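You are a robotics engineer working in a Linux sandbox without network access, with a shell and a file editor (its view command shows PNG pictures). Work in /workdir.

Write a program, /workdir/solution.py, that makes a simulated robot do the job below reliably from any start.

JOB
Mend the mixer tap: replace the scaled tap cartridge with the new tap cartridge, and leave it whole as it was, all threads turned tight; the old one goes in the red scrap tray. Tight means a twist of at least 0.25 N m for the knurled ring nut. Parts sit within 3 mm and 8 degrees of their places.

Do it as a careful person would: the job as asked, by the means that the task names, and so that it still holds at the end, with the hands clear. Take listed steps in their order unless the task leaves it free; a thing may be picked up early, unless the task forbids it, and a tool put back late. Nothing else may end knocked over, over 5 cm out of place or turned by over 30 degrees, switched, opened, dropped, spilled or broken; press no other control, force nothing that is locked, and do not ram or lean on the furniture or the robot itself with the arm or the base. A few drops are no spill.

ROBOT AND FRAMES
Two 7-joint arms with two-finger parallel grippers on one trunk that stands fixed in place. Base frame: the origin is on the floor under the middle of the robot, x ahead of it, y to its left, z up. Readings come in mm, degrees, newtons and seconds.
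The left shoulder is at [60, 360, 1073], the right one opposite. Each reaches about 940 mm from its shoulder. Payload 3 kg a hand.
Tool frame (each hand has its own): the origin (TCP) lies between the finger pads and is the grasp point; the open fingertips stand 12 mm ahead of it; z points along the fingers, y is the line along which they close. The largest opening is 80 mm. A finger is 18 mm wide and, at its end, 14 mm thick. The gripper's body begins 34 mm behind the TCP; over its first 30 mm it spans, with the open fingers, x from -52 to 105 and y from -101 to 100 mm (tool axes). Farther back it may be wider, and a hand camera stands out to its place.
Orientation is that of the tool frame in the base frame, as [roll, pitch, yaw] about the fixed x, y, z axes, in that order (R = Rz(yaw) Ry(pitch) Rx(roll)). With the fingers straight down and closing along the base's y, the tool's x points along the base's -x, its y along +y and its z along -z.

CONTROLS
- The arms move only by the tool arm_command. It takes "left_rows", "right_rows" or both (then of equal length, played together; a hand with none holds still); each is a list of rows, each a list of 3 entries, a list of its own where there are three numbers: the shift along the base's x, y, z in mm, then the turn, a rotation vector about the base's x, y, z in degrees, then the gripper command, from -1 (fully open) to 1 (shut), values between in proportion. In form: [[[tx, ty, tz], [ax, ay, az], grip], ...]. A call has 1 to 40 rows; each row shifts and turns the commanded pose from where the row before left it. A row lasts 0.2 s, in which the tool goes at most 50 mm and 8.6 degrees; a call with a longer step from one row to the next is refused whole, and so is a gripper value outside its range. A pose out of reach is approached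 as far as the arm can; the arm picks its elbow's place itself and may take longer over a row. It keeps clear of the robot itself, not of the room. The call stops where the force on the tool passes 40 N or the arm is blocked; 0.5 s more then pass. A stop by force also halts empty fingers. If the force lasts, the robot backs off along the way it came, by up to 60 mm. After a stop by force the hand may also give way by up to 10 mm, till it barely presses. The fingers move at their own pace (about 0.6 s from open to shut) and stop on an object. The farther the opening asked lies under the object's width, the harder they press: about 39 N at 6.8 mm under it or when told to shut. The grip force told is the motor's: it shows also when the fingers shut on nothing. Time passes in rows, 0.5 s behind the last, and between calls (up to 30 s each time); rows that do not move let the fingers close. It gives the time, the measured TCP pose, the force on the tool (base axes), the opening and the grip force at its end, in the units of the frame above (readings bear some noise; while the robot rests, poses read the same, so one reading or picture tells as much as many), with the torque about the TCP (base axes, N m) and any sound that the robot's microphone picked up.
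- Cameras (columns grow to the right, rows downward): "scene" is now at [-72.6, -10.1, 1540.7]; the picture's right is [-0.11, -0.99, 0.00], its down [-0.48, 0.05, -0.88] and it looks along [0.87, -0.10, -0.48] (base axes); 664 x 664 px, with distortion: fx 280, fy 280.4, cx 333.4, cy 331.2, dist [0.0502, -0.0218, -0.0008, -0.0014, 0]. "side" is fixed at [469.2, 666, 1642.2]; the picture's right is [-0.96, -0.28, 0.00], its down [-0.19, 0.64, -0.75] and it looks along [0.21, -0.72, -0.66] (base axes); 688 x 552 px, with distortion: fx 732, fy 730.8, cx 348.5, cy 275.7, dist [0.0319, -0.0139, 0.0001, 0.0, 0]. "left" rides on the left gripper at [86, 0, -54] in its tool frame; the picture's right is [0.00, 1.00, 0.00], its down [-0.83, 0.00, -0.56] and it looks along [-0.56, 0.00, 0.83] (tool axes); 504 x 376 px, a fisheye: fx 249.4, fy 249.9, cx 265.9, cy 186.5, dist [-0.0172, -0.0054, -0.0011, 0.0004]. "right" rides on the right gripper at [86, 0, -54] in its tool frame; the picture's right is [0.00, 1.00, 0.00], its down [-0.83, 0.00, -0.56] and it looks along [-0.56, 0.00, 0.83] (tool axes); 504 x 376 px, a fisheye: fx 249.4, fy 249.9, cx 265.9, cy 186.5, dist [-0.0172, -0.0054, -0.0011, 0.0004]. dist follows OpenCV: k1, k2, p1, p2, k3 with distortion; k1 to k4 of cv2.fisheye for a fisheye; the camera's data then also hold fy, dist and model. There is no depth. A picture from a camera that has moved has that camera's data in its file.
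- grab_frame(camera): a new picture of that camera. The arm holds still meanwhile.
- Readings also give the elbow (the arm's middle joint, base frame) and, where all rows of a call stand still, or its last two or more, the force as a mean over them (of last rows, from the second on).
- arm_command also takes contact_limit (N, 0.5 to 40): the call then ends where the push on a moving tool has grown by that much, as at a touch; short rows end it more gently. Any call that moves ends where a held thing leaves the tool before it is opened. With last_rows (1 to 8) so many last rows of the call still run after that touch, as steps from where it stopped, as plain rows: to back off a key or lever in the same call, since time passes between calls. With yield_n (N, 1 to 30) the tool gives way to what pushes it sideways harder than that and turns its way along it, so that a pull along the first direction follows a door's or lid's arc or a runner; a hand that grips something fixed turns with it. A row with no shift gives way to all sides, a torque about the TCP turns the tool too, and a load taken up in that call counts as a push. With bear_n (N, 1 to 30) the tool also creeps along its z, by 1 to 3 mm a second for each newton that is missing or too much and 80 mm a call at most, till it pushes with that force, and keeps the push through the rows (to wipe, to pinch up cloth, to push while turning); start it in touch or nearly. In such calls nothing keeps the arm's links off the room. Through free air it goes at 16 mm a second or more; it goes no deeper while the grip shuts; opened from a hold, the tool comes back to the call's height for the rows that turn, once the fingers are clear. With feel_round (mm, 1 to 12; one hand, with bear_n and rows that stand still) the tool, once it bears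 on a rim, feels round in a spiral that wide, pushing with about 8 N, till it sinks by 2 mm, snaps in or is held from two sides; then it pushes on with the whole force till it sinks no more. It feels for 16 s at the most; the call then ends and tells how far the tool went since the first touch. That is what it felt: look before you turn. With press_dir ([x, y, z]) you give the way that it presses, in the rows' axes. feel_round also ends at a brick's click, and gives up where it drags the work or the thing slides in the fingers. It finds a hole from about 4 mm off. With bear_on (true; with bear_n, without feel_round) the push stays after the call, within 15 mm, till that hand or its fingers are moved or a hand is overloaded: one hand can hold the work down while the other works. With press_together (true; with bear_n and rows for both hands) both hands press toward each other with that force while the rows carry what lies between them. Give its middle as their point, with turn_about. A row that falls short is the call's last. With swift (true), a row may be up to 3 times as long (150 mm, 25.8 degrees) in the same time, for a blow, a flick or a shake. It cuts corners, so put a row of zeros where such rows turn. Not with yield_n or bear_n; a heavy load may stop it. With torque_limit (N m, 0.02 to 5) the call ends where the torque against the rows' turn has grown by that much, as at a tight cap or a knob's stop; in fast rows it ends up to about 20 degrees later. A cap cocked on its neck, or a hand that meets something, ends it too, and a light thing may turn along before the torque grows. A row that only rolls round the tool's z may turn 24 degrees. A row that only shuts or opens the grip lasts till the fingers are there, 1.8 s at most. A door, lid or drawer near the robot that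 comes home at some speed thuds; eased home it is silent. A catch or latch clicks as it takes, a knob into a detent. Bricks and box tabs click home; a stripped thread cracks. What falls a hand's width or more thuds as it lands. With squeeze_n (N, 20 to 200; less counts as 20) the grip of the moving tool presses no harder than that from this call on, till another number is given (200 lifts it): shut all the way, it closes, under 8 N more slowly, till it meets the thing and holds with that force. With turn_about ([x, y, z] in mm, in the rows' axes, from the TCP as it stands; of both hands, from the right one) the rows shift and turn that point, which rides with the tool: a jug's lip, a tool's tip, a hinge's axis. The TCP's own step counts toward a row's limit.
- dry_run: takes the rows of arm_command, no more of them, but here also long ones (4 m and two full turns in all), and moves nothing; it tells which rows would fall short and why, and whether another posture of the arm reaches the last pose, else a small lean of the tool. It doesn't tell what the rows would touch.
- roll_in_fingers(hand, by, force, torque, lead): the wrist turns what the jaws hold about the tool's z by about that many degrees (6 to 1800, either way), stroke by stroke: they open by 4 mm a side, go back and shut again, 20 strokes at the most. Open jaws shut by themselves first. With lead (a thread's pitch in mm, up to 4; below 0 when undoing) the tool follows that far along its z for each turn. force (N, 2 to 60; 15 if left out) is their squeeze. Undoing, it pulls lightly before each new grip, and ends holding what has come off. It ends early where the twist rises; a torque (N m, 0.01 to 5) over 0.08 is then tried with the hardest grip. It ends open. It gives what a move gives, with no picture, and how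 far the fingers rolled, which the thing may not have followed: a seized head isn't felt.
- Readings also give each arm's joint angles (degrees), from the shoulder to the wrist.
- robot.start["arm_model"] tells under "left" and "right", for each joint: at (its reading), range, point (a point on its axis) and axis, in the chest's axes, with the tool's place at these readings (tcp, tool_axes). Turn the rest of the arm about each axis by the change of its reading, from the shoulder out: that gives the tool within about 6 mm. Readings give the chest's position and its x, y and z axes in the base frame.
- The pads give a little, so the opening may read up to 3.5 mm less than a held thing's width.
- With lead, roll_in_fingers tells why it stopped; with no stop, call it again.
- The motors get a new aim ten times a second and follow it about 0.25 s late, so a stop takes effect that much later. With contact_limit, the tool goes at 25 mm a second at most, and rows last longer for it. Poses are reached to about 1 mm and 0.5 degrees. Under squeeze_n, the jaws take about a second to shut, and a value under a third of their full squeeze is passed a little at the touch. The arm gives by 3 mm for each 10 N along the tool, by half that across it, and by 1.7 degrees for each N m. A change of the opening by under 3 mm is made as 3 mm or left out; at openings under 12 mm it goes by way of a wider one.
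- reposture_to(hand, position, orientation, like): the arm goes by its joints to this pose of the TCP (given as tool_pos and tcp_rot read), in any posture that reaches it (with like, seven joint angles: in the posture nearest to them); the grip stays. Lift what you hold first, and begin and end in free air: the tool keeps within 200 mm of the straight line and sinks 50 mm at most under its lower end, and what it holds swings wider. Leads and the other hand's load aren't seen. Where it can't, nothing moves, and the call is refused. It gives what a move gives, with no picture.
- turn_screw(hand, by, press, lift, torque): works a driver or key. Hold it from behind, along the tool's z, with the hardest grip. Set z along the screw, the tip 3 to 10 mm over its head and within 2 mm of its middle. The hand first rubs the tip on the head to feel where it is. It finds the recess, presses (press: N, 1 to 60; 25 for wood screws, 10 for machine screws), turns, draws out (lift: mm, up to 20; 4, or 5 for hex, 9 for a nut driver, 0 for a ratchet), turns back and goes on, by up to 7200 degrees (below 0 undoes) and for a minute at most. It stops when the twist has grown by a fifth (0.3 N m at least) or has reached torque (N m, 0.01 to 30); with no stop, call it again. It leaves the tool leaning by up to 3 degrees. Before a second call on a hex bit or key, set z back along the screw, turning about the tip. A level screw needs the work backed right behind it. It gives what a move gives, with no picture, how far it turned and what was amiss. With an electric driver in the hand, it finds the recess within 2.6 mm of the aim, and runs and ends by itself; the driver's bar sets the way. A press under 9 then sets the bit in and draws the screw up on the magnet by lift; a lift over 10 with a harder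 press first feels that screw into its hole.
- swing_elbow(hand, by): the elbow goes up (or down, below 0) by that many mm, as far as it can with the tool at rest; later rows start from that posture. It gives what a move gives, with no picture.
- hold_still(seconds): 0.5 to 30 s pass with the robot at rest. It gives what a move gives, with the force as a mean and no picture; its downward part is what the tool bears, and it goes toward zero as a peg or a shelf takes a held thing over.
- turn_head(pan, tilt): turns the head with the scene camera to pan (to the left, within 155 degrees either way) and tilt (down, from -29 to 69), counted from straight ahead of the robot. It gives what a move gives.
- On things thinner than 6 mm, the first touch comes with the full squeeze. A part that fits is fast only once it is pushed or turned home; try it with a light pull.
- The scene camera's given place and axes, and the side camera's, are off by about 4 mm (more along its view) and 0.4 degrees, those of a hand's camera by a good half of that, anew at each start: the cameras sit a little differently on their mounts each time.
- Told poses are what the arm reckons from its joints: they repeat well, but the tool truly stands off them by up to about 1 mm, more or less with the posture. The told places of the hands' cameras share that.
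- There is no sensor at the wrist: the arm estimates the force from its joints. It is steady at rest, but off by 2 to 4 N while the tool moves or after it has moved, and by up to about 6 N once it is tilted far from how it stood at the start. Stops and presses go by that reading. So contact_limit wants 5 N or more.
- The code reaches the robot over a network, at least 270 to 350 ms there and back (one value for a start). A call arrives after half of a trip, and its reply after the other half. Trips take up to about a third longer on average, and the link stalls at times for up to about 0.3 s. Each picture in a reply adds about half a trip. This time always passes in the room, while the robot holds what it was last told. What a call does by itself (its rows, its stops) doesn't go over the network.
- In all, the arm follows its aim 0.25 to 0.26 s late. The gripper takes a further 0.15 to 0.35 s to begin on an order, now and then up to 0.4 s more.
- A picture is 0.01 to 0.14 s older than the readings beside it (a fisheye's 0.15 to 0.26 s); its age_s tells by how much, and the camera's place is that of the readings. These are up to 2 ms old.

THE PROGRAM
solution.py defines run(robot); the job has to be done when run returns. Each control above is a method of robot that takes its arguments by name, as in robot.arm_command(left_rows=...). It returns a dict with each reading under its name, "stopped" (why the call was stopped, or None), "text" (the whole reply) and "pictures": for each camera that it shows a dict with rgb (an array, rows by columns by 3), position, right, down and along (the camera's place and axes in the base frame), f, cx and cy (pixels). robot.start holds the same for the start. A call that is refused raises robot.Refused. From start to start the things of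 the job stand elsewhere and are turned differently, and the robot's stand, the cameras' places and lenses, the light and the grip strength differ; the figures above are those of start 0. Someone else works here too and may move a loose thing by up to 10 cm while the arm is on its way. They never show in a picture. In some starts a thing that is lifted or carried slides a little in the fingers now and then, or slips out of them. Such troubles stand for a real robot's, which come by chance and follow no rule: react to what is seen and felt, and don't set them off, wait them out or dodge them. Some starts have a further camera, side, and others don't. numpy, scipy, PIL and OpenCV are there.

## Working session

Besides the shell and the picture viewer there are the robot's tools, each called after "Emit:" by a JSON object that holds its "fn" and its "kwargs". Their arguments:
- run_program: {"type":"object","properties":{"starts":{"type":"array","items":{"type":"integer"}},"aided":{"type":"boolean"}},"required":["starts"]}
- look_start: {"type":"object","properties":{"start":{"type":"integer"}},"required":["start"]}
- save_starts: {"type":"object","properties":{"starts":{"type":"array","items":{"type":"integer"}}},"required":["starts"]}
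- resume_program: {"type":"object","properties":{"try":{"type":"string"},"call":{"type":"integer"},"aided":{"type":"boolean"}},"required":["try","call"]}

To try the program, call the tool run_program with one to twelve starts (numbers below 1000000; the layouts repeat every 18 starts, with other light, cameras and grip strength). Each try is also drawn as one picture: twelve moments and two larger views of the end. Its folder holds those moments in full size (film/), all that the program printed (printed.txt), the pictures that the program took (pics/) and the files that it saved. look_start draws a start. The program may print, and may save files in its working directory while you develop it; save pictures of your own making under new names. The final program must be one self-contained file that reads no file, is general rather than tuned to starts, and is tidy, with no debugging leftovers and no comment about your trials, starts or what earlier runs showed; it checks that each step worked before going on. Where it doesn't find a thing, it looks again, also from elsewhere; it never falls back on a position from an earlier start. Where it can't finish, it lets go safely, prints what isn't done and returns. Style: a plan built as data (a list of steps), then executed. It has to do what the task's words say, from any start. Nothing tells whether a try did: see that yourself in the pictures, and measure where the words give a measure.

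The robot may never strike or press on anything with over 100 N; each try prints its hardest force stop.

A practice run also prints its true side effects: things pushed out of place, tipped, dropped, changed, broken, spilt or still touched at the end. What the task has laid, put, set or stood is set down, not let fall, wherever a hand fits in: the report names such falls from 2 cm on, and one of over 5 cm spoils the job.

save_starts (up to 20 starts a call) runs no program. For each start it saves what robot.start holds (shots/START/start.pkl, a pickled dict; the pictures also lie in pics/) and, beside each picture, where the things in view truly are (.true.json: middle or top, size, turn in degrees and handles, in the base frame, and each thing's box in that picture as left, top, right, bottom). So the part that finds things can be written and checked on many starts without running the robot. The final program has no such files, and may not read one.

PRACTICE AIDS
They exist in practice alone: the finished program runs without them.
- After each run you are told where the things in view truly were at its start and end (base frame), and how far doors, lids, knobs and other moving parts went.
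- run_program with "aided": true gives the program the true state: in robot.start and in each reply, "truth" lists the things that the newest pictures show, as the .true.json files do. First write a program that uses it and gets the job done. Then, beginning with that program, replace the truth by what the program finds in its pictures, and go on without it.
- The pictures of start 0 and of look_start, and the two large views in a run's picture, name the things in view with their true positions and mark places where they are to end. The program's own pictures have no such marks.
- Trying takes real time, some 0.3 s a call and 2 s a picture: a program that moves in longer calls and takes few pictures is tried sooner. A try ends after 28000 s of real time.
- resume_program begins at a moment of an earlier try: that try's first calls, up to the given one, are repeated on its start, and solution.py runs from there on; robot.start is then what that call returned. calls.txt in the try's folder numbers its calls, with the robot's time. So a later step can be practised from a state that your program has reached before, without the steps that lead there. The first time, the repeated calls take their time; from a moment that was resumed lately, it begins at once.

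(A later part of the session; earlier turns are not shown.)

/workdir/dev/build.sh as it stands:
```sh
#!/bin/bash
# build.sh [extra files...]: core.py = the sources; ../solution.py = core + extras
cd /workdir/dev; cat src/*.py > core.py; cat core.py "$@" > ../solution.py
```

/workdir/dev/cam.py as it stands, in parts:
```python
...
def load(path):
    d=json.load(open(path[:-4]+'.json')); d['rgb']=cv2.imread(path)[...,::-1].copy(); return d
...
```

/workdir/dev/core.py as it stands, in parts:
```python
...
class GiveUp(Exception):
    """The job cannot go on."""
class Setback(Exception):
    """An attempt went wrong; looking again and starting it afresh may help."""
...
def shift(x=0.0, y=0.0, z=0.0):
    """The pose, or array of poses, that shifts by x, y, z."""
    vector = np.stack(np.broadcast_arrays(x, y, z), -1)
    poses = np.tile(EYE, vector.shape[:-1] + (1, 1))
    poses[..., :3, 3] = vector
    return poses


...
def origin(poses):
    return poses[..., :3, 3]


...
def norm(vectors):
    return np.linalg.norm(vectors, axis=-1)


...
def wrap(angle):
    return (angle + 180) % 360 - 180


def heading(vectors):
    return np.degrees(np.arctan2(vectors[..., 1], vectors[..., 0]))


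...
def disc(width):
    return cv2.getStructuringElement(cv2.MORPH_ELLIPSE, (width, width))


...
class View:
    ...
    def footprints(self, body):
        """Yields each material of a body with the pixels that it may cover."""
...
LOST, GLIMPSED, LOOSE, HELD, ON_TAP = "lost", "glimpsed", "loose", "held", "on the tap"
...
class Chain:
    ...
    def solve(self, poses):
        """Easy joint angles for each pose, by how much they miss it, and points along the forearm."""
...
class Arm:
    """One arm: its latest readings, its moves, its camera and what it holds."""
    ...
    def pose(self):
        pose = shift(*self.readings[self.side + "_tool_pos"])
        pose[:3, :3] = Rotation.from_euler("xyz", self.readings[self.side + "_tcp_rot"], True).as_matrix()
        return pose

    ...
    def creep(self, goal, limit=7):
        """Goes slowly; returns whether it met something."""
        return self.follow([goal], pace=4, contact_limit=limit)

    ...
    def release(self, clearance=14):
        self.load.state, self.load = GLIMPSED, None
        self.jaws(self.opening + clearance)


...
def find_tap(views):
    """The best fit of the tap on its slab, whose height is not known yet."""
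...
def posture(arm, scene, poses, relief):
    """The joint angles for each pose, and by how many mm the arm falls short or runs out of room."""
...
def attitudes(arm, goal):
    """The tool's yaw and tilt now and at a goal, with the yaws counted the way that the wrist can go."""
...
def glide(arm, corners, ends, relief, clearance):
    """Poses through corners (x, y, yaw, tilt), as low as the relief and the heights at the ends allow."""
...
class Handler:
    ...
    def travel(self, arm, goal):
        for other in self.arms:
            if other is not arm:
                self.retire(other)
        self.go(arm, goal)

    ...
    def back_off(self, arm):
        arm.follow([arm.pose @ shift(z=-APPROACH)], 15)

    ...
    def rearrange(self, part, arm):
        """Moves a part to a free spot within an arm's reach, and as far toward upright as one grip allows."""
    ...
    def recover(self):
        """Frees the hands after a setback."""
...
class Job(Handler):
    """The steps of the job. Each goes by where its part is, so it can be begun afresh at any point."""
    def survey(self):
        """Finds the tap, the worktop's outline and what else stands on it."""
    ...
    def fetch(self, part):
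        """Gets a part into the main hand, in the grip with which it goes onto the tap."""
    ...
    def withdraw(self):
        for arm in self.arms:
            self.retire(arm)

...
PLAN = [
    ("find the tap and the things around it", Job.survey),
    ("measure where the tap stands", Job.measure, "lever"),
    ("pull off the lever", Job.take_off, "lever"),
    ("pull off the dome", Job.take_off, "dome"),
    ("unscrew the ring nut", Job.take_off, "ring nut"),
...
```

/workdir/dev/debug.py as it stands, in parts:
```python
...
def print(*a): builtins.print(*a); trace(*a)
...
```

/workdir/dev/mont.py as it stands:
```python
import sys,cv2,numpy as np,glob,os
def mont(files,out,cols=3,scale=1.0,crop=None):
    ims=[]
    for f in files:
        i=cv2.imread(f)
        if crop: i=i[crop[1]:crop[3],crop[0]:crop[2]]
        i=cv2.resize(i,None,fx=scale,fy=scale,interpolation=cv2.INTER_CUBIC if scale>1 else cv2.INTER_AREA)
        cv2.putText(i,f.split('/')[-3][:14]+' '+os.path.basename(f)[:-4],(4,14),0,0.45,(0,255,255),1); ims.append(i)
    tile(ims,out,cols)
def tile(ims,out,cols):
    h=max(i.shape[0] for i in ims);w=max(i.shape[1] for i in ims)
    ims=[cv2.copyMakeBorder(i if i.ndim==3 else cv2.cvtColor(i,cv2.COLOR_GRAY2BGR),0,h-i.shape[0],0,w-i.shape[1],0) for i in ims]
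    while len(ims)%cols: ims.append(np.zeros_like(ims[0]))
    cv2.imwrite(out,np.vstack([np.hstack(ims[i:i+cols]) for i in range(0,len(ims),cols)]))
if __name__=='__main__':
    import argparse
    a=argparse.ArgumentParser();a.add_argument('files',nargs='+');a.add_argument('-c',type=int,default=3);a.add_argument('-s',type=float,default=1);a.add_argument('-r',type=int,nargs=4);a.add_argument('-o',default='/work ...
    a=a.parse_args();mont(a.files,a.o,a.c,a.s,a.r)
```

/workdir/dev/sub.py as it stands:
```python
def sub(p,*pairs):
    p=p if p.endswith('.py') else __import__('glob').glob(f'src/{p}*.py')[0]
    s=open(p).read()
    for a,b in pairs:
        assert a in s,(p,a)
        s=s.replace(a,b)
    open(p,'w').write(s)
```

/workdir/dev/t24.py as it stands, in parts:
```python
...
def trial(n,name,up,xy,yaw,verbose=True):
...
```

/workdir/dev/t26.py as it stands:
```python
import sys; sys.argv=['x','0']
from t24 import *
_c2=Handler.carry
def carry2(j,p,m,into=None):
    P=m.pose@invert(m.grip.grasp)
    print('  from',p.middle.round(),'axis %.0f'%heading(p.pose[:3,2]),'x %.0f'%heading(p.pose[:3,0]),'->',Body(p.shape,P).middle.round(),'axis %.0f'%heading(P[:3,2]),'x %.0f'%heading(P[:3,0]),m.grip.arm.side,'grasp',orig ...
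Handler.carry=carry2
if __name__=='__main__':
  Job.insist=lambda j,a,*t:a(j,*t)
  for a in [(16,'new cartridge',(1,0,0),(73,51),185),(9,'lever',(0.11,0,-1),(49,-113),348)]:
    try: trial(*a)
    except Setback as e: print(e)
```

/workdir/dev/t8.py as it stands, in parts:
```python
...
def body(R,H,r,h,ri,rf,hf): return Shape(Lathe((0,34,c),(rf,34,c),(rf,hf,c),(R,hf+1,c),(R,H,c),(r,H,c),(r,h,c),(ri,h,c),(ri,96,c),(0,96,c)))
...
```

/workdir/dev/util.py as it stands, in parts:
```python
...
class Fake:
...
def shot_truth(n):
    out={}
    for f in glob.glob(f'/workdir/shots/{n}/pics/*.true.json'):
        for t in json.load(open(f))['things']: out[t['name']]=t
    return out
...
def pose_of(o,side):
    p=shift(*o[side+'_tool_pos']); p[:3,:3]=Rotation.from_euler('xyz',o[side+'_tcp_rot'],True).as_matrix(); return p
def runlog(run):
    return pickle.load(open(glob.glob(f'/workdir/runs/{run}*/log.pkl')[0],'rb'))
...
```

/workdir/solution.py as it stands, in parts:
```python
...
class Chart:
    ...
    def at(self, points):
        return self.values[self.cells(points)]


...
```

```bash
cd /workdir/dev; cat > t37.py <<'E'
from util import *
for f in sorted(glob.glob('/workdir/runs/02[4568]*/log.pkl')):
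    d=pickle.load(open(f,'rb')); L=d['log']; out=[]
    for i,(name,k,o) in enumerate(L):
        if 'crack' in o.get('text',''): out.append('CRACK')
        if k.get('torque_limit') and o['stopped']:
            s='left' if 'left_rows' in k else 'right'; Y=lambda o:heading(pose_of(o,s)[:3,0]); y0=Y(o)
            seq=[o]
            for n2,k2,o2 in L[i+1:]:
                r=k2.get(s+'_rows')
                if r and len(r)==1 and abs(r[0][1][2])>1 and not k2.get('torque_limit'): seq.append(o2)
                else: break
            out.append(' '.join('%.1f:%.2f'%(-wrap(Y(x)-y0),x[s+'_ft_torque'][2]) for x in seq))
    print(f.split('/')[3][:11],' | '.join(out))
E
python3 t37.py; grep -l torque e*.py; grep -m3 "torque grew" ../runs/028_start37/calls.txt | cut -c1-300; python3 - <<'E'
from util import *
d=runlog('028_start37'); print(d['log'][132][2]['text'])
E
```

```text
024_start10 -0.0:0.04 2.4:0.20 5.2:0.25 8.0:0.46
024_start14 -0.0:-0.39 1.1:0.75
024_start15 -0.0:-0.20 2.8:-0.13 5.9:-0.21 9.0:-0.25 12.1:-0.12 14.8:-0.15 18.1:-0.07 20.8:-0.20 24.0:-0.17 | -0.0:-0.46 1.3:0.24 4.3:0.44
024_start2 -0.0:-0.08 1.9:0.55
024_start3 -0.0:-0.51 0.9:0.60
024_start4 -0.0:0.05 2.8:0.06 5.8:-0.02 8.2:0.30 11.3:0.53
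025_start19 -0.0:-0.29 1.3:0.60
025_start20 -0.0:0.17 1.3:0.73
025_start21 -0.0:-0.13 1.9:0.54
025_start23 -0.0:0.19 1.9:0.66
025_start24 -0.0:-0.09 0.6:0.96
025_start34 -0.0:-0.29 1.2:0.64
026_start25 -0.0:-0.16 1.6:0.56
026_start26 -0.0:-0.32 1.8:0.35 4.8:0.37
026_start27 -0.0:0.11 2.7:-0.05 5.4:0.38 8.0:0.49 11.2:0.61
026_start29 -0.0:-0.35 1.4:0.52
028_start36 -0.0:-0.33 1.7:0.59
028_start37 -0.0:-0.17 1.8:0.42
028_start39 -0.0:0.11 2.1:0.50 5.0:0.52 8.2:0.73
028_start40 -0.0:-0.15 2.0:0.39 5.0:0.33 8.1:0.54
028_start41 -0.0:-0.07 2.1:0.21 4.8:0.40 7.6:0.60
028_start42 -0.0:-0.48 1.1:0.40 3.9:0.59
028_start43 -0.0:-0.36 1.0:0.50
028_start44 -0.0:-0.24 1.1:0.72
e10.py
e11.py
e3.py
t: 363.2
left_tool_pos: [747.9, 149.9, 1044.2]
left_tcp_rot: [180.0, -0.2, 73.5]
left_force: [-1.4, 0.9, -1.2]
left_ft_torque: [-0.18, -0.59, -0.17]
left_opening: 46.7
left_finger_force: 39.0
left_joint angles: [3.9, 34.1, 18.3, 75.3, -10.9, 72.3, -84.0]
left_elbow: [300.0, 318.0, 1290.9]
right_tool_pos: [389.9, -359.6, 1315.5]
right_tcp_rot: [-180.0, 0.1, 180.0]
right_force: [-0.3, 0.8, 0.4]
right_ft_torque: [-0.09, -0.03, -0.1]
right_opening: 80.0
right_finger_force: 0.1
right_joint angles: [11.5, -37.1, -7.0, 116.8, -4.3, 100.0, 5.2]
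right_elbow: [-61.0, -395.2, 1374.0]
left joints allow a turn about the tool's z of: [130.0, -210.0]
chest position: [-0.0, 0.1, 1073.0]
chest axes: [[1.0, 0.0, 0.0], [0.0, 1.0, -0.0002], [0.0, 0.0002, 1.0]]
head pan, tilt: [1.8, 34.1]
stopped in row 15 (left hand): the torque grew by the amount asked; the commanded pose is now the measured one
```

```bash
cd /workdir/dev; head -30 e11.py | cut -c1-160; sed -n '128,140p' ../runs/028_start37/calls.txt | cut -c1-120; grep -n "ring nut" ../runs/028_start39/trace.txt | tail -4 | cut -c1-100;  grep -n "STOP the torque" -A5 ../runs/028_start39/trace.txt | cut -c1-120
```

```text
def run(robot):
    L,R=setup(robot)
    T=np.array([648,150.])
    at=lambda z,c=T:[c[0],c[1],z]
    L.jaws(58); L.go(at(1044.5),down(0)); L.jaws(0)
    for i in range(6): L.rows([[Z,[0,0,1],1]],'undo')
    L.rows([[Z,[0,0,5],1]]*12,'undo'); look(L,'nut')
    L.rows([[Z,[0,0,-5],1]]*4,'tight')
    for i in range(14): L.rows([[Z,[0,0,-2.5],1]]*2,'tight')
    look(L,'nut')
    L.rows([[Z,[0,0,5],1]]*16,'undo'); look(L,'nut')
    L.jaws(58); L.go(at(1044.5),down(0))
    o=L.note(robot.roll_in_fingers(hand='left',by=360,force=25,torque=0.5,lead=1.5),'roll'); look(L,'nut')
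    o=L.note(robot.roll_in_fingers(hand='left',by=90,force=25,torque=0.5,lead=1.5),'roll'); look(L,'nut')
    o=L.note(robot.roll_in_fingers(hand='left',by=90,force=25,torque=0.8,lead=1.5),'roll'); look(L,'nut')
128 350.7 s arm_command
129 352.6 s arm_command
130 355.8 s arm_command
131 357.0 s arm_command
132 359.0 s arm_command
133 363.2 s arm_command
134 365.0 s arm_command
135 367.2 s arm_command
136 368.7 s arm_command
137 373.1 s arm_command
138 374.8 s arm_command
139 377.4 s arm_command
140 379.9 s arm_command
182:  < check_hold None ring nut [ 698.1  100.8 1096.6] tilt 0 yaw -89.7 | TRUE#113 [698.0, 101.0, 1
188:> screw_down ring nut:on the tap
219:> gauge ring nut:on the tap
225:< gauge 0.5 ring nut [ 698.2  100.5 1034.1] tilt 0 yaw -90.0 | TRUE#113 [698.0, 101.0, 1097.0] t
213:  #143 t389 l n20 {'torque_limit': 0.45} [698.3, 100.9, 1044.5] yaw -110.2 tilt 0.4 F [-2.6, 1.1, 1.3] Tz 0.11 w 46.
214-  #144 t390 l n1  [698.4, 100.9, 1044.5] yaw -112.3 tilt 0.5 F [-2.0, 0.5, 1.7] Tz 0.5 w 46.6  
215-  #145 t391 l n1  [698.4, 100.6, 1044.7] yaw -115.2 tilt 0.7 F [-2.0, 0.5, 1.0] Tz 0.52 w 46.8  
216-  #146 t392 l n1  [698.4, 100.6, 1044.8] yaw -118.4 tilt 0.6 F [-1.0, 1.7, 1.4] Tz 0.73 w 47.0  
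217-  #147 t393 l n1  [698.4, 100.6, 1044.7] yaw -119.0 tilt 0.6 F [-1.3, 1.8, 1.7] Tz 0.23 w 60.8  
218-#148 t395 l n4  [698.2, 100.4, 1089.5] yaw -119.0 tilt 0.6 F [-0.6, 1.0, -0.2] Tz 0.18 w 60.8  
```

```bash
cd /workdir/dev; cat > e17.py <<'E'


def run(robot):
    arm = Arm(robot, 'left', dict(robot.start)) if robot.start.get('pictures', {}).get('left') else None
    def call(yaw, grip):
        o = robot.arm_command(left_rows=[[[0, 0, 0], [0, 0, yaw], grip], [[0, 0, 0], [0, 0, 0], grip]])
        heard = [l for l in o['text'].split('\n') if 'heard' in l]
        return '%.1f:%.2f%s' % (o['left_tcp_rot'][2], o['left_ft_torque'][2], heard or '')
    call(0, 1); call(0, 1)
    print('undo', *[call(1.5, 1) for _ in range(22)])
    print('tight', *[call(-2, 1) for _ in range(40)])
    print('undo', *[call(2, 1) for _ in range(14)])
E
./build.sh e17.py
```

```text
(no output)
```

Emit:
{"fn": "resume_program", "kwargs": {"try": "028_start37", "call": 135, "aided": true}}

```text
start 37: the program ran to its end; ended at 464 s after 78 calls; force stops 0; side effects: mt nut is still touched; picture: runs/029_start37/film.png
truly, at the start (base frame, mm): new tap cartridge middle [727.0, 3.0, 945.0], turned 156.0 degrees; tap dome middle [748.0, 150.0, 1036.0], turned -90.0 degrees; tap lever middle [748.0, 190.0, 1077.0], turned -90.0 degrees; tray top [778.0, -201.0, 914.0], turned -125.0 degrees
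truly, at the end (base frame, mm): new tap cartridge middle [747.0, 150.0, 1041.0], turned -90.0 degrees; knurled ring nut middle [748.0, 150.0, 1034.0], turned -73.0 degrees; tap dome middle [781.0, 593.0, 927.0], turned -90.0 degrees; tap lever middle [746.0, 448.0, 930.0], turned -90.0 degrees; scaled tap cartridge middle [758.0, -188.0, 949.0], turned -30.0 degrees; tray top [778.0, -201.0, 914.0], turned -125.0 degrees; tap leaflet middle [1008.0, 253.0, 1043.0], turned -99.0 degrees; red scrap tray middle [778.0, -201.0, 922.0], turned -125.0 degrees
truly, parts that move: top left new kitchen units drawer slides from 0 (shut) to 475 (open) mm: 0 at the start, 0 to 0 on the way, 0 at the end; second left new kitchen units drawer slides from 0 (shut) to 475 (open) mm: 0 at the start, 0 to 0 on the way, 0 at the end; top right new kitchen units drawer slides from 0 (shut) to 475 (open) mm: 0 at the start, 0 to 0 on the way, 0 at the end; second right new kitchen units drawer slides from 0 (shut) to 475 (open) mm: 0 at the start, 0 to 0 on the way, 0 at the end
undo 72.1:-0.35 73.5:-0.35 75.0:-0.32 76.4:-0.46 77.8:-0.33 79.2:-0.41 80.7:-0.39 82.3:-0.32 83.9:-0.24 85.6:-0.20 86.8:-0.22 88.5:-0.34 90.1:-0.29 91.5:-0.41 93.0:-0.31 95.0:-0.08 96.6:-0.09 98.1:-0.06 98.8:-0.41 100.2:-0.50 101.9:-0.37 103.5:-0.33
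tight 102.9:0.43 101.0:0.51 99.3:0.55 97.4:0.71 95.4:0.65 93.2:0.59 91.0:0.56 89.1:0.57 87.0:0.48 85.0:0.48 83.0:0.44 80.8:0.40 78.6:0.34 76.8:0.36 74.5:0.28 72.7:0.45 70.8:0.48 69.1:0.56 67.3:0.55 64.9:0.51 62.9:0.46 60.8:0.39 58.5:0.37 56.6:0.37 54.7:0.36 52.8:0.43 50.8:0.60 49.0:0.61 47.0:0.57 45.1:0.56 42.8:0.48 40.7:0.40 38.8:0.35 36.7:0.24 34.5:0.34 32.4:0.31 30.2:0.05 28.5:0.26 27.2:0.67 25.1:0.75
undo 25.9:0.19 27.1:-0.25 28.9:-0.57 31.0:-0.55 33.3:-0.51 35.1:-0.42 37.4:-0.33 39.3:-0.28 41.4:-0.14 43.4:-0.16 45.7:-0.23 47.5:-0.23 49.6:-0.18 51.5:-0.26
```

```bash
cd /workdir/dev; cat > e17.py <<'E'


def run(robot):
    def nut():
        t = [t for t in robot.grab_frame(camera='left')['truth'] if 'nut' in t['name']]
        return t[0]['yaw'] if t else None
    def call(yaw, grip, n=1):
        o = robot.arm_command(left_rows=[[[0, 0, 0], [0, 0, yaw / n], grip]] * n + [[[0, 0, 0], [0, 0, 0], grip]])
        heard = [l for l in o['text'].split('\n') if 'heard' in l]
        return '%.0f/%s:%.2f%s' % (o['left_tcp_rot'][2], nut(), o['left_ft_torque'][2], heard or '')
    print('start', call(0, -0.5), call(0, 1), call(0, 1))
    print('tight', *[call(-6, 1) for _ in range(4)])
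    print('undo', *[call(20, 1, 2) for _ in range(6)])
    print('tight', *[call(-5, 1) for _ in range(28)])
E
./build.sh e17.py; python3 - <<'E'
from util import *
for f in sorted(glob.glob('/workdir/runs/02[4568]*/log.pkl')):
    d=pickle.load(open(f,'rb')); print(f.split('/')[3][9:],max(o.get('left_finger_force',0) for _,_,o in d['log']),end='; ')
E
```

```text
10 38.6; 14 39.9; 15 36.6; 2 39.7; 3 40.5; 4 29.5; 19 34.7; 20 39.8; 21 33.9; 23 38.6; 24 39.7; 34 30.6; 25 30.9; 26 40.0; 27 42.7; 29 38.7; 36 32.9; 37 39.7; 39 29.6; 40 37.6; 41 41.8; 42 38.5; 43 37.7; 44 42.5; 
```

Emit:
{"fn": "resume_program", "kwargs": {"try": "028_start37", "call": 135, "aided": true}}

```text
start 37: the program ran to its end; ended at 440 s after 82 calls; force stops 0; side effects: mt nut is still touched; picture: runs/030_start37/film.png
truly, at the start (base frame, mm): new tap cartridge middle [727.0, 3.0, 945.0], turned 156.0 degrees; tap dome middle [748.0, 150.0, 1036.0], turned -90.0 degrees; tap lever middle [748.0, 190.0, 1077.0], turned -90.0 degrees; tray top [778.0, -201.0, 914.0], turned -125.0 degrees
truly, at the end (base frame, mm): new tap cartridge middle [747.0, 150.0, 1041.0], turned -90.0 degrees; knurled ring nut middle [748.0, 150.0, 1034.0], turned -72.0 degrees; tap dome middle [781.0, 593.0, 927.0], turned -90.0 degrees; tap lever middle [746.0, 448.0, 930.0], turned -90.0 degrees; scaled tap cartridge middle [758.0, -188.0, 949.0], turned -30.0 degrees; tray top [778.0, -201.0, 914.0], turned -125.0 degrees; tap leaflet middle [1008.0, 253.0, 1043.0], turned -99.0 degrees; red scrap tray middle [778.0, -201.0, 922.0], turned -125.0 degrees
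start 71/-71.0:-0.01 71/-71.0:0.07 71/-71.0:0.04
tight 66/-71.0:0.42 60/-71.0:0.26 54/-71.0:0.44 48/-71.0:0.50
undo 67/-61.0:-0.06 87/-41.0:0.16 107/-21.0:-0.11 127/-1.0:0.02 147/19.0:0.10 167/39.0:0.05
tight 162/34.0:0.05 157/29.0:0.01 152/24.0:-0.01 147/19.0:-0.10 142/14.0:-0.01 137/9.0:0.05 132/4.0:0.06 127/-1.0:0.00 122/-6.0:0.01 117/-11.0:0.06 112/-16.0:0.04 107/-20.0:0.08 102/-26.0:0.03 97/-31.0:0.06 92/-35.0:0.04 87/-41.0:0.05 82/-45.0:0.06 77/-50.0:0.15 72/-56.0:0.14 67/-60.0:0.11 63/-64.0:0.28 58/-67.0:0.41 53/-67.0:0.52 48/-67.0:0.39 43/-68.0:0.33 37/-68.0:-0.07 33/-68.0:0.67 28/-72.0:0.78
```

```bash
cd /workdir/runs; cat 02[1-8]*/printed.txt | grep setback | sed 's/stopped in row.*//' | sort | uniq -c | sort -rn; grep -l "tray is not" 0*/printed.txt; cd ../dev; ./build.sh; cat > t32.py <<'E'
from t26 import *
Job.insist=lambda j,a,*t:a(j,*t)
import core
_r=core.route
def dbg(arm,goal,scene):
    try: return _r(arm,goal,scene)
    except Setback:
        print('start',origin(arm.pose),arm.pose[:3,2],'goal',origin(goal),goal[:3,2],attitudes(arm,goal))
        ends, angles = origin(np.array([arm.pose, goal])), attitudes(arm, goal)
        for margin, clearance in ((24, 24), (10, 14), (2, 8)):
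            relief = scene.relief(margin, floor=12)
            poses=glide(arm,np.hstack([ends[:,:2],angles]),ends[:,2],relief,clearance)
            j,m,f=arm.chain.solve(poses)
            print(posture(arm,scene,arm.pose[None],relief)[1],posture(arm,scene,poses,relief)[1].round(),'\n miss',m.round(),'\n z',poses[:,2,3].round())
        raise
core.route=dbg
try: trial(4,'new cartridge',(1,0,0),(128,4),105)
except Setback as e: print(e)
E
python3 t32.py
```

```text
     24   setback: the left arm was 
     20   setback: the lever slipped
     14   setback: the new cartridge is not where it was
     14   setback: the jaws did not get hold of the new cartridge
      6   setback: the lever is not where it was
      5   setback: the new cartridge slipped
      4   setback: the lever would not stand
      4   setback: the key of the new cartridge is on another side
      4   setback: the dome slipped
      4   setback: the dome is not where it was
      3   setback: the scaled cartridge slipped
      3   setback: the ring nut slipped
      3   setback: the jaws did not get hold of the scaled cartridge
      3   setback: the jaws did not get hold of the ring nut
      2   setback: the scaled cartridge is not where it was
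      2   setback: the ring nut is not where it was
      1 Stopping, as there were too many setbacks. Not done: unscrew the ring nut; put the scaled cartridge into the tray; seat the new cartridge; screw the ring nut tight; push the dome on; push the lever on; clear the hands.
      1 Stopping, as there were too many setbacks. Not done: seat the new cartridge; screw the ring nut tight; push the dome on; push the lever on; clear the hands.
      1 Stopping, as there were too many setbacks. Not done: push the lever on; clear the hands.
      1   setback: the left arm fell short
      1   setback: the jaws did not get hold of the lever
      1   setback: something is in the way of the dome
      1   setback: row 1 steps farther than a row can; nothing moved
  from [644. 178. 960.] axis 15 x -104 -> [638. 466. 947.] axis -30 x 150 left grasp [ 0.  0. 53.] tilts 40 40 stance 0 cost 99
start [719.39 199.03 963.46] [-0.62 -0.17 -0.77] goal [641.22 465.32 995.23] [ 0.56 -0.32 -0.77] [[ 14.88 -10.27  38.66   0.  ]
 [-30.   -20.   -34.64   0.  ]]
[17.59] [42.  7.  0.  0.  0.  0.  0.  0.  0.  0.  0.  0.  0.] 
 miss [45. 10.  0.  0.  0.  0.  0.  0.  0.  0.  0.  0.  0.] 
 z [1065. 1070. 1068. 1038. 1008.  989.  993.  996.  999. 1001. 1002. 1002. 1001.]
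[17.59] [38.  1.  0.  0.  0.  0.  0.  0.  0.  0.  0.  0.  0.] 
 miss [41.  4.  0.  0.  0.  0.  0.  0.  0.  0.  0.  0.  0.] 
 z [1049. 1056. 1044. 1014.  984.  979.  983.  986.  989.  991.  992.  992.  995.]
[17.59] [28.  0.  0.  0.  0.  0.  0.  0.  0.  0.  0.  0.  0.] 
 miss [31.  0.  0.  0.  0.  0.  0.  0.  0.  0.  0.  0.  0.] 
 z [1012. 1009.  979.  963.  968.  973.  977.  980.  983.  985.  986.  986.  995.]
there is no way for the left arm
```

```bash
cd /workdir/dev; python3 - <<'E'
from sub import sub
sub('50',("""    for margin, clearance in ((24, 24), (10, 14), (2, 8)):
        relief = scene.relief(margin, floor=12 if arm.load else 55)
        allowed = posture(arm, scene, arm.pose[None], relief)[1][0]
""","""    for margin, clearance, strain in ((24, 24, 1), (10, 14, 1), (2, 8, 1), (2, 8, 15)):
        relief = scene.relief(margin, floor=12 if arm.load else 55)
        allowed = posture(arm, scene, arm.pose[None], relief)[1][0] + strain
"""),("<= allowed + 1:","<= allowed:"))
sub('70',("""        \"\"\"Sets down whatever is held and clears the hands.\"\"\"
        self.recover()
        for arm in self.arms:
            if arm.load:
                self.rearrange(arm.load, arm)
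        self.withdraw()
""","""        \"\"\"Sets down whatever is held, on a free spot or else right below, and clears the hands.\"\"\"
        self.recover()
        for arm in self.arms:
            if arm.load and self.scene.setbacks < 4:
                self.rearrange(arm.load, arm)
            elif arm.load:
                arm.creep(shift(z=self.scene.level - arm.pose[2, 3]) @ arm.pose)
                arm.release()
                self.back_off(arm)
        self.withdraw()
"""))
E
cat > e18.py <<'E'


_carry = Job.carry
def carry(job, part, move, into=None):
    if into and not hasattr(into, 'fooled'):
        into.fooled = True
        d = shift(-50, 45, 0) if job.main.robot.start['left_tool_pos'][1] % 2 < 1 else shift(20, -35, 0)
        into.pose = d @ into.pose; move.pose = d @ move.pose
        print('  FOOLED', origin(d))
    return _carry(job, part, move, into)
Job.carry = carry
def quit_holding(job, part):
    job.fetch(part); job.travel(job.main, shift(z=80) @ job.main.pose)
    if job.main.robot.start['left_tool_pos'][1] % 2 < 1:
        def no(*a): raise Setback('no way (test)')
        job.rearrange = no
    raise GiveUp('this is a test')
PLAN[6:] = [('quit', quit_holding, 'dome')]
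E
./build.sh debug.py e18.py; python3 t32.py
```

```text
  from [644. 178. 960.] axis 15 x -104 -> [638. 466. 947.] axis -30 x 150 left grasp [ 0.  0. 53.] tilts 40 40 stance 0 cost 99
4 new c (1, 0, 0) [128   4] 105 OK 3s l h53 40/40>0(10) d-0; l[ 691.  191. 1045.]->[689. 191. 995.] +-0 want 1@24/27 top 1060; l[719. 199. 963.]->[641. 465. 995.] +-0 w
```

Emit:
{"fn": "run_program", "kwargs": {"starts": [45,46,47], "aided": true}}

```text
start 45: the program ran to its end; ended at 336 s after 124 calls; force stops 0; side effects: none; picture: runs/031_start45/film.png
truly, at the start (base frame, mm): new tap cartridge middle [650.0, 5.0, 945.0], turned -117.0 degrees; tap dome middle [648.0, 150.0, 1036.0], turned -90.0 degrees; tap lever middle [648.0, 189.0, 1077.0], turned -90.0 degrees; tray top [637.0, -191.0, 914.0], turned -5.0 degrees; red scrap tray middle [637.0, -191.0, 922.0], turned -5.0 degrees
truly, at the end (base frame, mm): new tap cartridge middle [650.0, 5.0, 945.0], turned -117.0 degrees; knurled ring nut middle [674.0, 592.0, 921.0], turned 5.0 degrees; tap dome middle [765.0, 485.0, 927.0], turned -90.0 degrees; tap lever middle [657.0, 449.0, 930.0], turned -90.0 degrees; scaled tap cartridge middle [638.0, -191.0, 949.0], turned 165.0 degrees; tray top [637.0, -191.0, 914.0], turned -5.0 degrees
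truly, parts that move: top left new kitchen units drawer slides from 0 (shut) to 475 (open) mm: 0 at the start, 0 to 0 on the way, 0 at the end; second left new kitchen units drawer slides from 0 (shut) to 475 (open) mm: 0 at the start, 0 to 0 on the way, 0 at the end; top right new kitchen units drawer slides from 0 (shut) to 475 (open) mm: 0 at the start, 0 to 0 on the way, 0 at the end; second right new kitchen units drawer slides from 0 (shut) to 475 (open) mm: 0 at the start, 0 to 0 on the way, 0 at the end
find the tap and the things around it
measure where the tap stands
pull off the lever
pull off the dome
unscrew the ring nut
put the scaled cartridge into the tray
  FOOLED [-50.  45.   0.]
  setback: the tray is not where it was
quit
Stopping, as this is a test. Not done: quit.
  setback: no way (test)
  setback: no way (test)
  setback: no way (test)
  setback: no way (test)

start 46: the program ran to its end; ended at 311 s after 111 calls; force stops 0; side effects: none; picture: runs/031_start46/film.png
truly, at the start (base frame, mm): new tap cartridge middle [522.0, 143.0, 945.0], turned 116.0 degrees; tap dome middle [648.0, 150.0, 1036.0], turned -90.0 degrees; tap lever middle [648.0, 189.0, 1077.0], turned -90.0 degrees; tray top [614.0, -97.0, 914.0], turned 173.0 degrees
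truly, at the end (base frame, mm): new tap cartridge middle [522.0, 143.0, 945.0], turned 116.0 degrees; knurled ring nut middle [638.0, 591.0, 921.0], turned 3.0 degrees; tap dome middle [764.0, 429.0, 927.0], turned -90.0 degrees; tap lever middle [656.0, 448.0, 930.0], turned -90.0 degrees; scaled tap cartridge middle [613.0, -97.0, 949.0], turned -87.0 degrees; tray top [614.0, -97.0, 914.0], turned 173.0 degrees
truly, parts that move: top left new kitchen units drawer slides from 0 (shut) to 475 (open) mm: 0 at the start, 0 to 0 on the way, 0 at the end; second left new kitchen units drawer slides from 0 (shut) to 475 (open) mm: 0 at the start, 0 to 0 on the way, 0 at the end; top right new kitchen units drawer slides from 0 (shut) to 475 (open) mm: 0 at the start, 0 to 0 on the way, 0 at the end
find the tap and the things around it
measure where the tap stands
pull off the lever
pull off the dome
unscrew the ring nut
put the scaled cartridge into the tray
  FOOLED [ 20. -35.   0.]
  setback: the tray is not where it was
quit
Stopping, as this is a test. Not done: quit.

start 47: the program ran to its end; ended at 313 s after 120 calls; force stops 0; side effects: none; picture: runs/031_start47/film.png
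truly, at the start (base frame, mm): new tap cartridge middle [554.0, 98.0, 945.0], turned -66.0 degrees; tap dome middle [648.0, 150.0, 1036.0], turned -90.0 degrees; tap lever middle [648.0, 189.0, 1077.0], turned -90.0 degrees; tray top [651.0, -53.0, 914.0], turned -86.0 degrees; red scrap tray middle [651.0, -53.0, 922.0], turned -86.0 degrees
truly, at the end (base frame, mm): new tap cartridge middle [554.0, 98.0, 945.0], turned -66.0 degrees; knurled ring nut middle [638.0, 592.0, 921.0], turned 6.0 degrees; tap dome middle [765.0, 465.0, 927.0], turned -90.0 degrees; tap lever middle [655.0, 449.0, 930.0], turned -90.0 degrees; scaled tap cartridge middle [650.0, -54.0, 949.0], turned -90.0 degrees; tray top [652.0, -53.0, 914.0], turned -86.0 degrees
truly, parts that move: top left new kitchen units drawer slides from 0 (shut) to 475 (open) mm: 0 at the start, 0 to 0 on the way, 0 at the end; second left new kitchen units drawer slides from 0 (shut) to 475 (open) mm: 0 at the start, 0 to 0 on the way, 0 at the end; top right new kitchen units drawer slides from 0 (shut) to 475 (open) mm: 0 at the start, 0 to 0 on the way, 0 at the end; second right new kitchen units drawer slides from 0 (shut) to 475 (open) mm: 0 at the start, 0 to 0 on the way, 0 at the end
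find the tap and the things around it
measure where the tap stands
pull off the lever
pull off the dome
unscrew the ring nut
put the scaled cartridge into the tray
  FOOLED [-50.  45.   0.]
  setback: the tray is not where it was
quit
Stopping, as this is a test. Not done: quit.
  setback: no way (test)
  setback: no way (test)
  setback: no way (test)
  setback: no way (test)
```

```bash
cd /workdir/dev; python3 - <<'E'
from sub import sub
sub('40',("""        first = np.array([near[0], near[1], self.level])
""","""        x, y, _ = near if self.inland.at(near) > 0 else origin(self.tap)
        first = np.array([x, y, self.level])
"""))
E
./build.sh; awk 'length>110{print FILENAME":"FNR": "length}' src/*.py | wc -l; awk 'length>112{print FILENAME":"FNR": "$0}' src/*.py; python3 -m pyflakes ../solution.py 2>&1 | head; cat build.sh; ls ../shots | tr '\n' ' '; cat t27.py | head -20
```

```text
12
src/20_vision.py:252:         [(template.score(body.pose[None], sigma)[0], template.score(body.pose[None], sigma, None, EDGE_LAYER)[0],
src/40_scene.py:170:         both, first, second = (blur(image, 2.5 * sigma) for image in (expected * seen, expected ** 2, seen ** 2))
src/40_scene.py:228:         offsets = shift(*grid([-12, -6, 0, 6, 12], [-12, -6, 0, 6, 12], np.arange(-12, 45, 6))) @ self.seat(part)
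src/50_planning.py:140:     costs = tilt_cost(tilt) + 2 * (rise + short) + norm(spine[point] - part.pose[:3, 2] * 15 - origin(part.pose))
src/50_planning.py:184:     costs = (0.08 * norm(offsets) + 0.1 * np.maximum(offsets @ scene.inward - 40, 0) + 25 * ramp(inland, 170, 70)
src/60_handling.py:114:                           [1.2, 0.3, 4, 0, 6, 0, 4 * part.keyed], axes=arm.pose, stiffness=2) for sag in (0, 6, 12)),
src/60_handling.py:190:                        for grip in grips(arm, self.scene, part, grasps, widths, costs + 10 * (arm is not self.main))),
python3.13: No module named pyflakes
#!/bin/bash
# build.sh [extra files...]: core.py = the sources; ../solution.py = core + extras
cd /workdir/dev; cat src/*.py > core.py; cat core.py "$@" > ../solution.py
0 1 10 100 1002 101 11 12 123456 13 14 15 16 17 18 19 2 20 21 22 23 3 31337 35 38 4 4242 5 5003 56 6 654321 7 77777 8 808 9 999998 from kin import *
def scan(n,name,up,xy):
  j=surveyed(n); s=j.scene; p=s.things[name]
  for k in ('lever','dome','ring nut'): s.things[k].state=LOST
  print('leaflet',s.things['leaflet'].middle.round(),s.things['leaflet'].state)
  for yaw in range(0,360,30):
    P=turn(z=yaw)@turn(*swing(np.array(up),UP)); P=shift(*np.array([*xy,0])-place(P,p.shape.middle)[0])@P; P=shift(z=s.supports(p).lack(P[None],p.shape.skin)[0])@P; p.pose,p.state=P,LOOSE
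    t=time.time(); O=j.options(p); t1=time.time()-t; H=np.array([P@o.grasp for o in O]); lean=angle_between(H[:,:3,2],-UP)
    m=plan_move(s,p,O,*free_spots(s,p,j.main),(0,100,200,300)); t2=time.time()-t
    print('z %.0f x %.0f'%(heading(P[:3,2]),heading(P[:3,0])),len(O),'max lean %.0f'%lean.max(),'->',m.stance,round(m.cost),'%.1f %.1f'%(t1,t2))
if __name__=='__main__': scan(int(sys.argv[1]),sys.argv[2],eval(sys.argv[3]),eval(sys.argv[4]))
```

Emit:
{"fn": "save_starts", "kwargs": {"starts": [2000,2001,2002,2003,2004,2005,2006,2007,2008,2009,2010,2011,2012,2013,2014,2015,2016,2017,2018,2036]}}

```text
shots/2000: start.pkl, pics/000_scene.true.json, pics/000_right.true.json, pics/000_left.true.json, pics/000_side.true.json
shots/2001: start.pkl, pics/000_scene.true.json, pics/000_right.true.json, pics/000_left.true.json, pics/000_side.true.json
shots/2002: start.pkl, pics/000_scene.true.json, pics/000_right.true.json, pics/000_left.true.json, pics/000_side.true.json
shots/2003: start.pkl, pics/000_scene.true.json, pics/000_right.true.json, pics/000_left.true.json, pics/000_side.true.json
shots/2004: start.pkl, pics/000_scene.true.json, pics/000_right.true.json, pics/000_left.true.json, pics/000_side.true.json
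shots/2005: start.pkl, pics/000_scene.true.json, pics/000_right.true.json, pics/000_left.true.json, pics/000_side.true.json
shots/2006: start.pkl, pics/000_scene.true.json, pics/000_right.true.json, pics/000_left.true.json, pics/000_side.true.json
shots/2007: start.pkl, pics/000_scene.true.json, pics/000_right.true.json, pics/000_left.true.json, pics/000_side.true.json
shots/2008: start.pkl, pics/000_scene.true.json, pics/000_right.true.json, pics/000_left.true.json, pics/000_side.true.json
shots/2009: start.pkl, pics/000_scene.true.json, pics/000_right.true.json, pics/000_left.true.json, pics/000_side.true.json
shots/2010: start.pkl, pics/000_scene.true.json, pics/000_right.true.json, pics/000_left.true.json, pics/000_side.true.json
shots/2011: start.pkl, pics/000_scene.true.json, pics/000_right.true.json, pics/000_left.true.json, pics/000_side.true.json
shots/2012: start.pkl, pics/000_scene.true.json, pics/000_right.true.json, pics/000_left.true.json, pics/000_side.true.json
shots/2013: start.pkl, pics/000_scene.true.json, pics/000_right.true.json, pics/000_left.true.json, pics/000_side.true.json
shots/2014: start.pkl, pics/000_scene.true.json, pics/000_right.true.json, pics/000_left.true.json, pics/000_side.true.json
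shots/2015: start.pkl, pics/000_scene.true.json, pics/000_right.true.json, pics/000_left.true.json, pics/000_side.true.json
shots/2016: start.pkl, pics/000_scene.true.json, pics/000_right.true.json, pics/000_left.true.json, pics/000_side.true.json
shots/2017: start.pkl, pics/000_scene.true.json, pics/000_right.true.json, pics/000_left.true.json, pics/000_side.true.json
shots/2018: start.pkl, pics/000_scene.true.json, pics/000_right.true.json, pics/000_left.true.json, pics/000_side.true.json
shots/2036: start.pkl, pics/000_scene.true.json, pics/000_right.true.json, pics/000_left.true.json, pics/000_side.true.json
```

```bash
cd /workdir/dev; cat > t38.py <<'E'
# the first look, against the truth
from util import *
for n in map(int,sys.argv[1:]):
    r=Fake(n); r.Refused=KeyError; j=Job(r); s=j.scene; T=shot_truth(n); t=time.time()
    f=find_tap([a.first_view for a in j.arms])
    try: j.survey()
    except Exception as e: print(n,'ERR',repr(e),f and f.quality); continue
    out=[f'{n} L{n%18} q{f.quality:.2f} tap',(origin(s.tap)-[*T['tap dome']['centre'][:2],910]).round(),'%.0f'%wrap(heading(s.tap[:3,0])-180-T['tap lever']['yaw'])]
    for k,tn in (('new cartridge','new tap cartridge'),('tray','tray'),('leaflet','tap leaflet')):
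        th=s.things[k]; x=T.get(tn); c=x and x.get('centre',x.get('top'))
        out+=[k[:4],th.state[:4] if th.state==LOST or not c else '%.0f'%norm((th.middle-c)[:2])]
    print(*out,'%.0fs'%(time.time()-t),flush=True)
E
(python3 t38.py $(seq 2000 2009) > /tmp/a.txt 2>&1 &) ; python3 t38.py $(seq 2010 2018) 2036 > /tmp/b.txt 2>&1; sleep 15; cat /tmp/a.txt /tmp/b.txt; awk 'length>110{print FILENAME":"FNR": "$0}' src/*.py
```

```text
2000 L2 q0.33 tap [-4.  0.  1.] -0 new  5 tray 4 leaf 24 12s
2001 L3 q0.49 tap [ 2. -2.  1.] -0 new  2 tray 3 leaf glim 10s
2002 L4 q0.47 tap [ 2. -0. -4.] 0 new  5 tray 3 leaf glim 11s
2003 L5 q0.50 tap [ 4. -1. -3.] -0 new  5 tray 4 leaf glim 9s
2004 L6 q0.51 tap [ 4. -1. -1.] -0 new  2 tray 3 leaf glim 10s
2005 L7 q0.46 tap [ 3. -0. -3.] 0 new  1 tray 4 leaf glim 10s
2006 L8 q0.49 tap [ 1.  0. -3.] -1 new  5 tray 5 leaf 19 10s
2007 L9 q0.44 tap [-0. -1.  0.] -1 new  5 tray 2 leaf glim 12s
2008 L10 q0.43 tap [2. 2. 1.] 1 new  3 tray 2 leaf glim 14s
2009 L11 q0.43 tap [-0.  2.  1.] -1 new  3 tray 2 leaf glim 12s
2010 L12 q0.48 tap [ 2.  3. -6.] -0 new  1 tray 2 leaf glim 10s
2011 L13 q0.44 tap [-2.  4.  4.] -0 new  5 tray 5 leaf glim 11s
2012 L14 q0.49 tap [  6.   2. -10.] -1 new  3 tray 8 leaf glim 9s
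2013 L15 q0.45 tap [ 2.  1. -1.] -1 new  2 tray 2 leaf glim 11s
2014 L16 q0.40 tap [-3. -3.  4.] -1 new  8 tray 4 leaf glim 12s
2015 L17 q0.33 tap [ 3. -0. -2.] -0 new  4 tray 5 leaf glim 13s
2016 L0 q0.47 tap [ 1.  0. -0.] -0 new  2 tray 0 leaf glim 10s
2017 L1 q0.49 tap [ 5. -1. -5.] -1 new  6 tray 10 leaf glim 11s
2018 L2 q0.32 tap [ 2.  2. -2.] 0 new  1 tray 2 leaf glim 11s
2036 L2 q0.32 tap [ 1. -0.  5.] -1 new  1 tray 2 leaf 23 10s
src/20_vision.py:252:         [(template.score(body.pose[None], sigma)[0], template.score(body.pose[None], sigma, None, EDGE_LAYER)[0],
src/40_scene.py:170:         both, first, second = (blur(image, 2.5 * sigma) for image in (expected * seen, expected ** 2, seen ** 2))
src/40_scene.py:218:             poses, up, feet = offsets @ orientation @ shift(*-shape.middle), orientation[2, :3], shape.skin[::7]
src/40_scene.py:228:         offsets = shift(*grid([-12, -6, 0, 6, 12], [-12, -6, 0, 6, 12], np.arange(-12, 45, 6))) @ self.seat(part)
src/50_planning.py:140:     costs = tilt_cost(tilt) + 2 * (rise + short) + norm(spine[point] - part.pose[:3, 2] * 15 - origin(part.pose))
src/50_planning.py:184:     costs = (0.08 * norm(offsets) + 0.1 * np.maximum(offsets @ scene.inward - 40, 0) + 25 * ramp(inland, 170, 70)
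src/50_planning.py:233:         choices += [(costs[index], grip, shift(z=heights[index] + drops[index]) @ hands[index], stances[index])
src/60_handling.py:75:         if thing.state not in (LOST, GLIMPSED) or thing.state == GLIMPSED and self.inspect(thing, thing.middle):
src/60_handling.py:114:                           [1.2, 0.3, 4, 0, 6, 0, 4 * part.keyed], axes=arm.pose, stiffness=2) for sag in (0, 6, 12)),
src/60_handling.py:190:                        for grip in grips(arm, self.scene, part, grasps, widths, costs + 10 * (arm is not self.main))),
src/70_job.py:46:         fit = refine(Body(WHOLE_TAP, scene.tap), [Evidence(view, beyond=0.3)], [5, 5, 5, 0, 0, 2, 0], (4, 1.5))
src/70_job.py:160:             move = plan_move(scene, part, self.options(part), place(tray.pose, np.stack([x, y, 0 * x + 4], -1)),
```

```bash
cd /workdir/dev; cat > t39.py <<'E'
# quality of true and of false tap fits
from util import *
for n in map(int,sys.argv[1:]):
    r=Fake(n); r.Refused=KeyError; j=Job(r); V=[a.first_view for a in j.arms]; f=find_tap(V)
    singles=[find_tap([v]) for v in V]
    j=Job(r); V=[a.first_view for a in j.arms]
    for v in V:
        m=np.max([m for _,m in v.footprints(f.body)],0); m=cv2.dilate(m,disc(9))
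        v.rgb=np.float32(cv2.inpaint(np.uint8(v.rgb),m,3,cv2.INPAINT_TELEA)); v.light=np.log(v.rgb.mean(-1)+8)
    g=find_tap(V)
    print(n,'q%.2f'%f.quality,'single',*['%.2f(%.0f)'%(x.quality,norm(x.body.middle-f.body.middle)) if x else None for x in singles],'false',g and '%.2f s%.0f/%.0f'%(g.quality,g.score,f.score),flush=True)
E
(python3 t39.py 2000 2018 2036 2 20 38 56 > /tmp/a.txt 2>&1 &) ; python3 t39.py 2015 2014 2008 2009 2001 2012 17 > /tmp/b.txt 2>&1; sleep 15; cat /tmp/a.txt /tmp/b.txt
```

```text
2000 q0.33 single 0.32(1) 0.11(42) false -0.10 s-123/595
2018 q0.32 single 0.49(5) 0.11(346) false 0.03 s69/576
2036 q0.32 single 0.44(10) -0.00(125) false -0.16 s-20/568
2 q0.35 single 0.51(3) 0.02(13) false -0.03 s-32/659
20 q0.34 single 0.50(2) 0.08(21) false -0.31 s91/665
38 q0.35 single 0.37(3) 0.22(17) false -0.03 s53/643
56 q0.37 single 0.47(1) 0.15(30) false -0.16 s78/693
2015 q0.33 single -0.13(248) 0.50(9) false -0.04 s493/608
2014 q0.40 single 0.44(7) 0.46(21) false -0.19 s234/672
2008 q0.43 single 0.50(7) 0.51(9) false -0.10 s124/785
2009 q0.43 single 0.47(4) 0.46(5) false -0.08 s256/795
2001 q0.49 single 0.49(3) 0.51(7) false -0.05 s216/898
2012 q0.49 single 0.49(5) 0.49(1) false -0.11 s186/937
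17 q0.50 single 0.52(4) 0.52(6) false -0.01 s111/922
```

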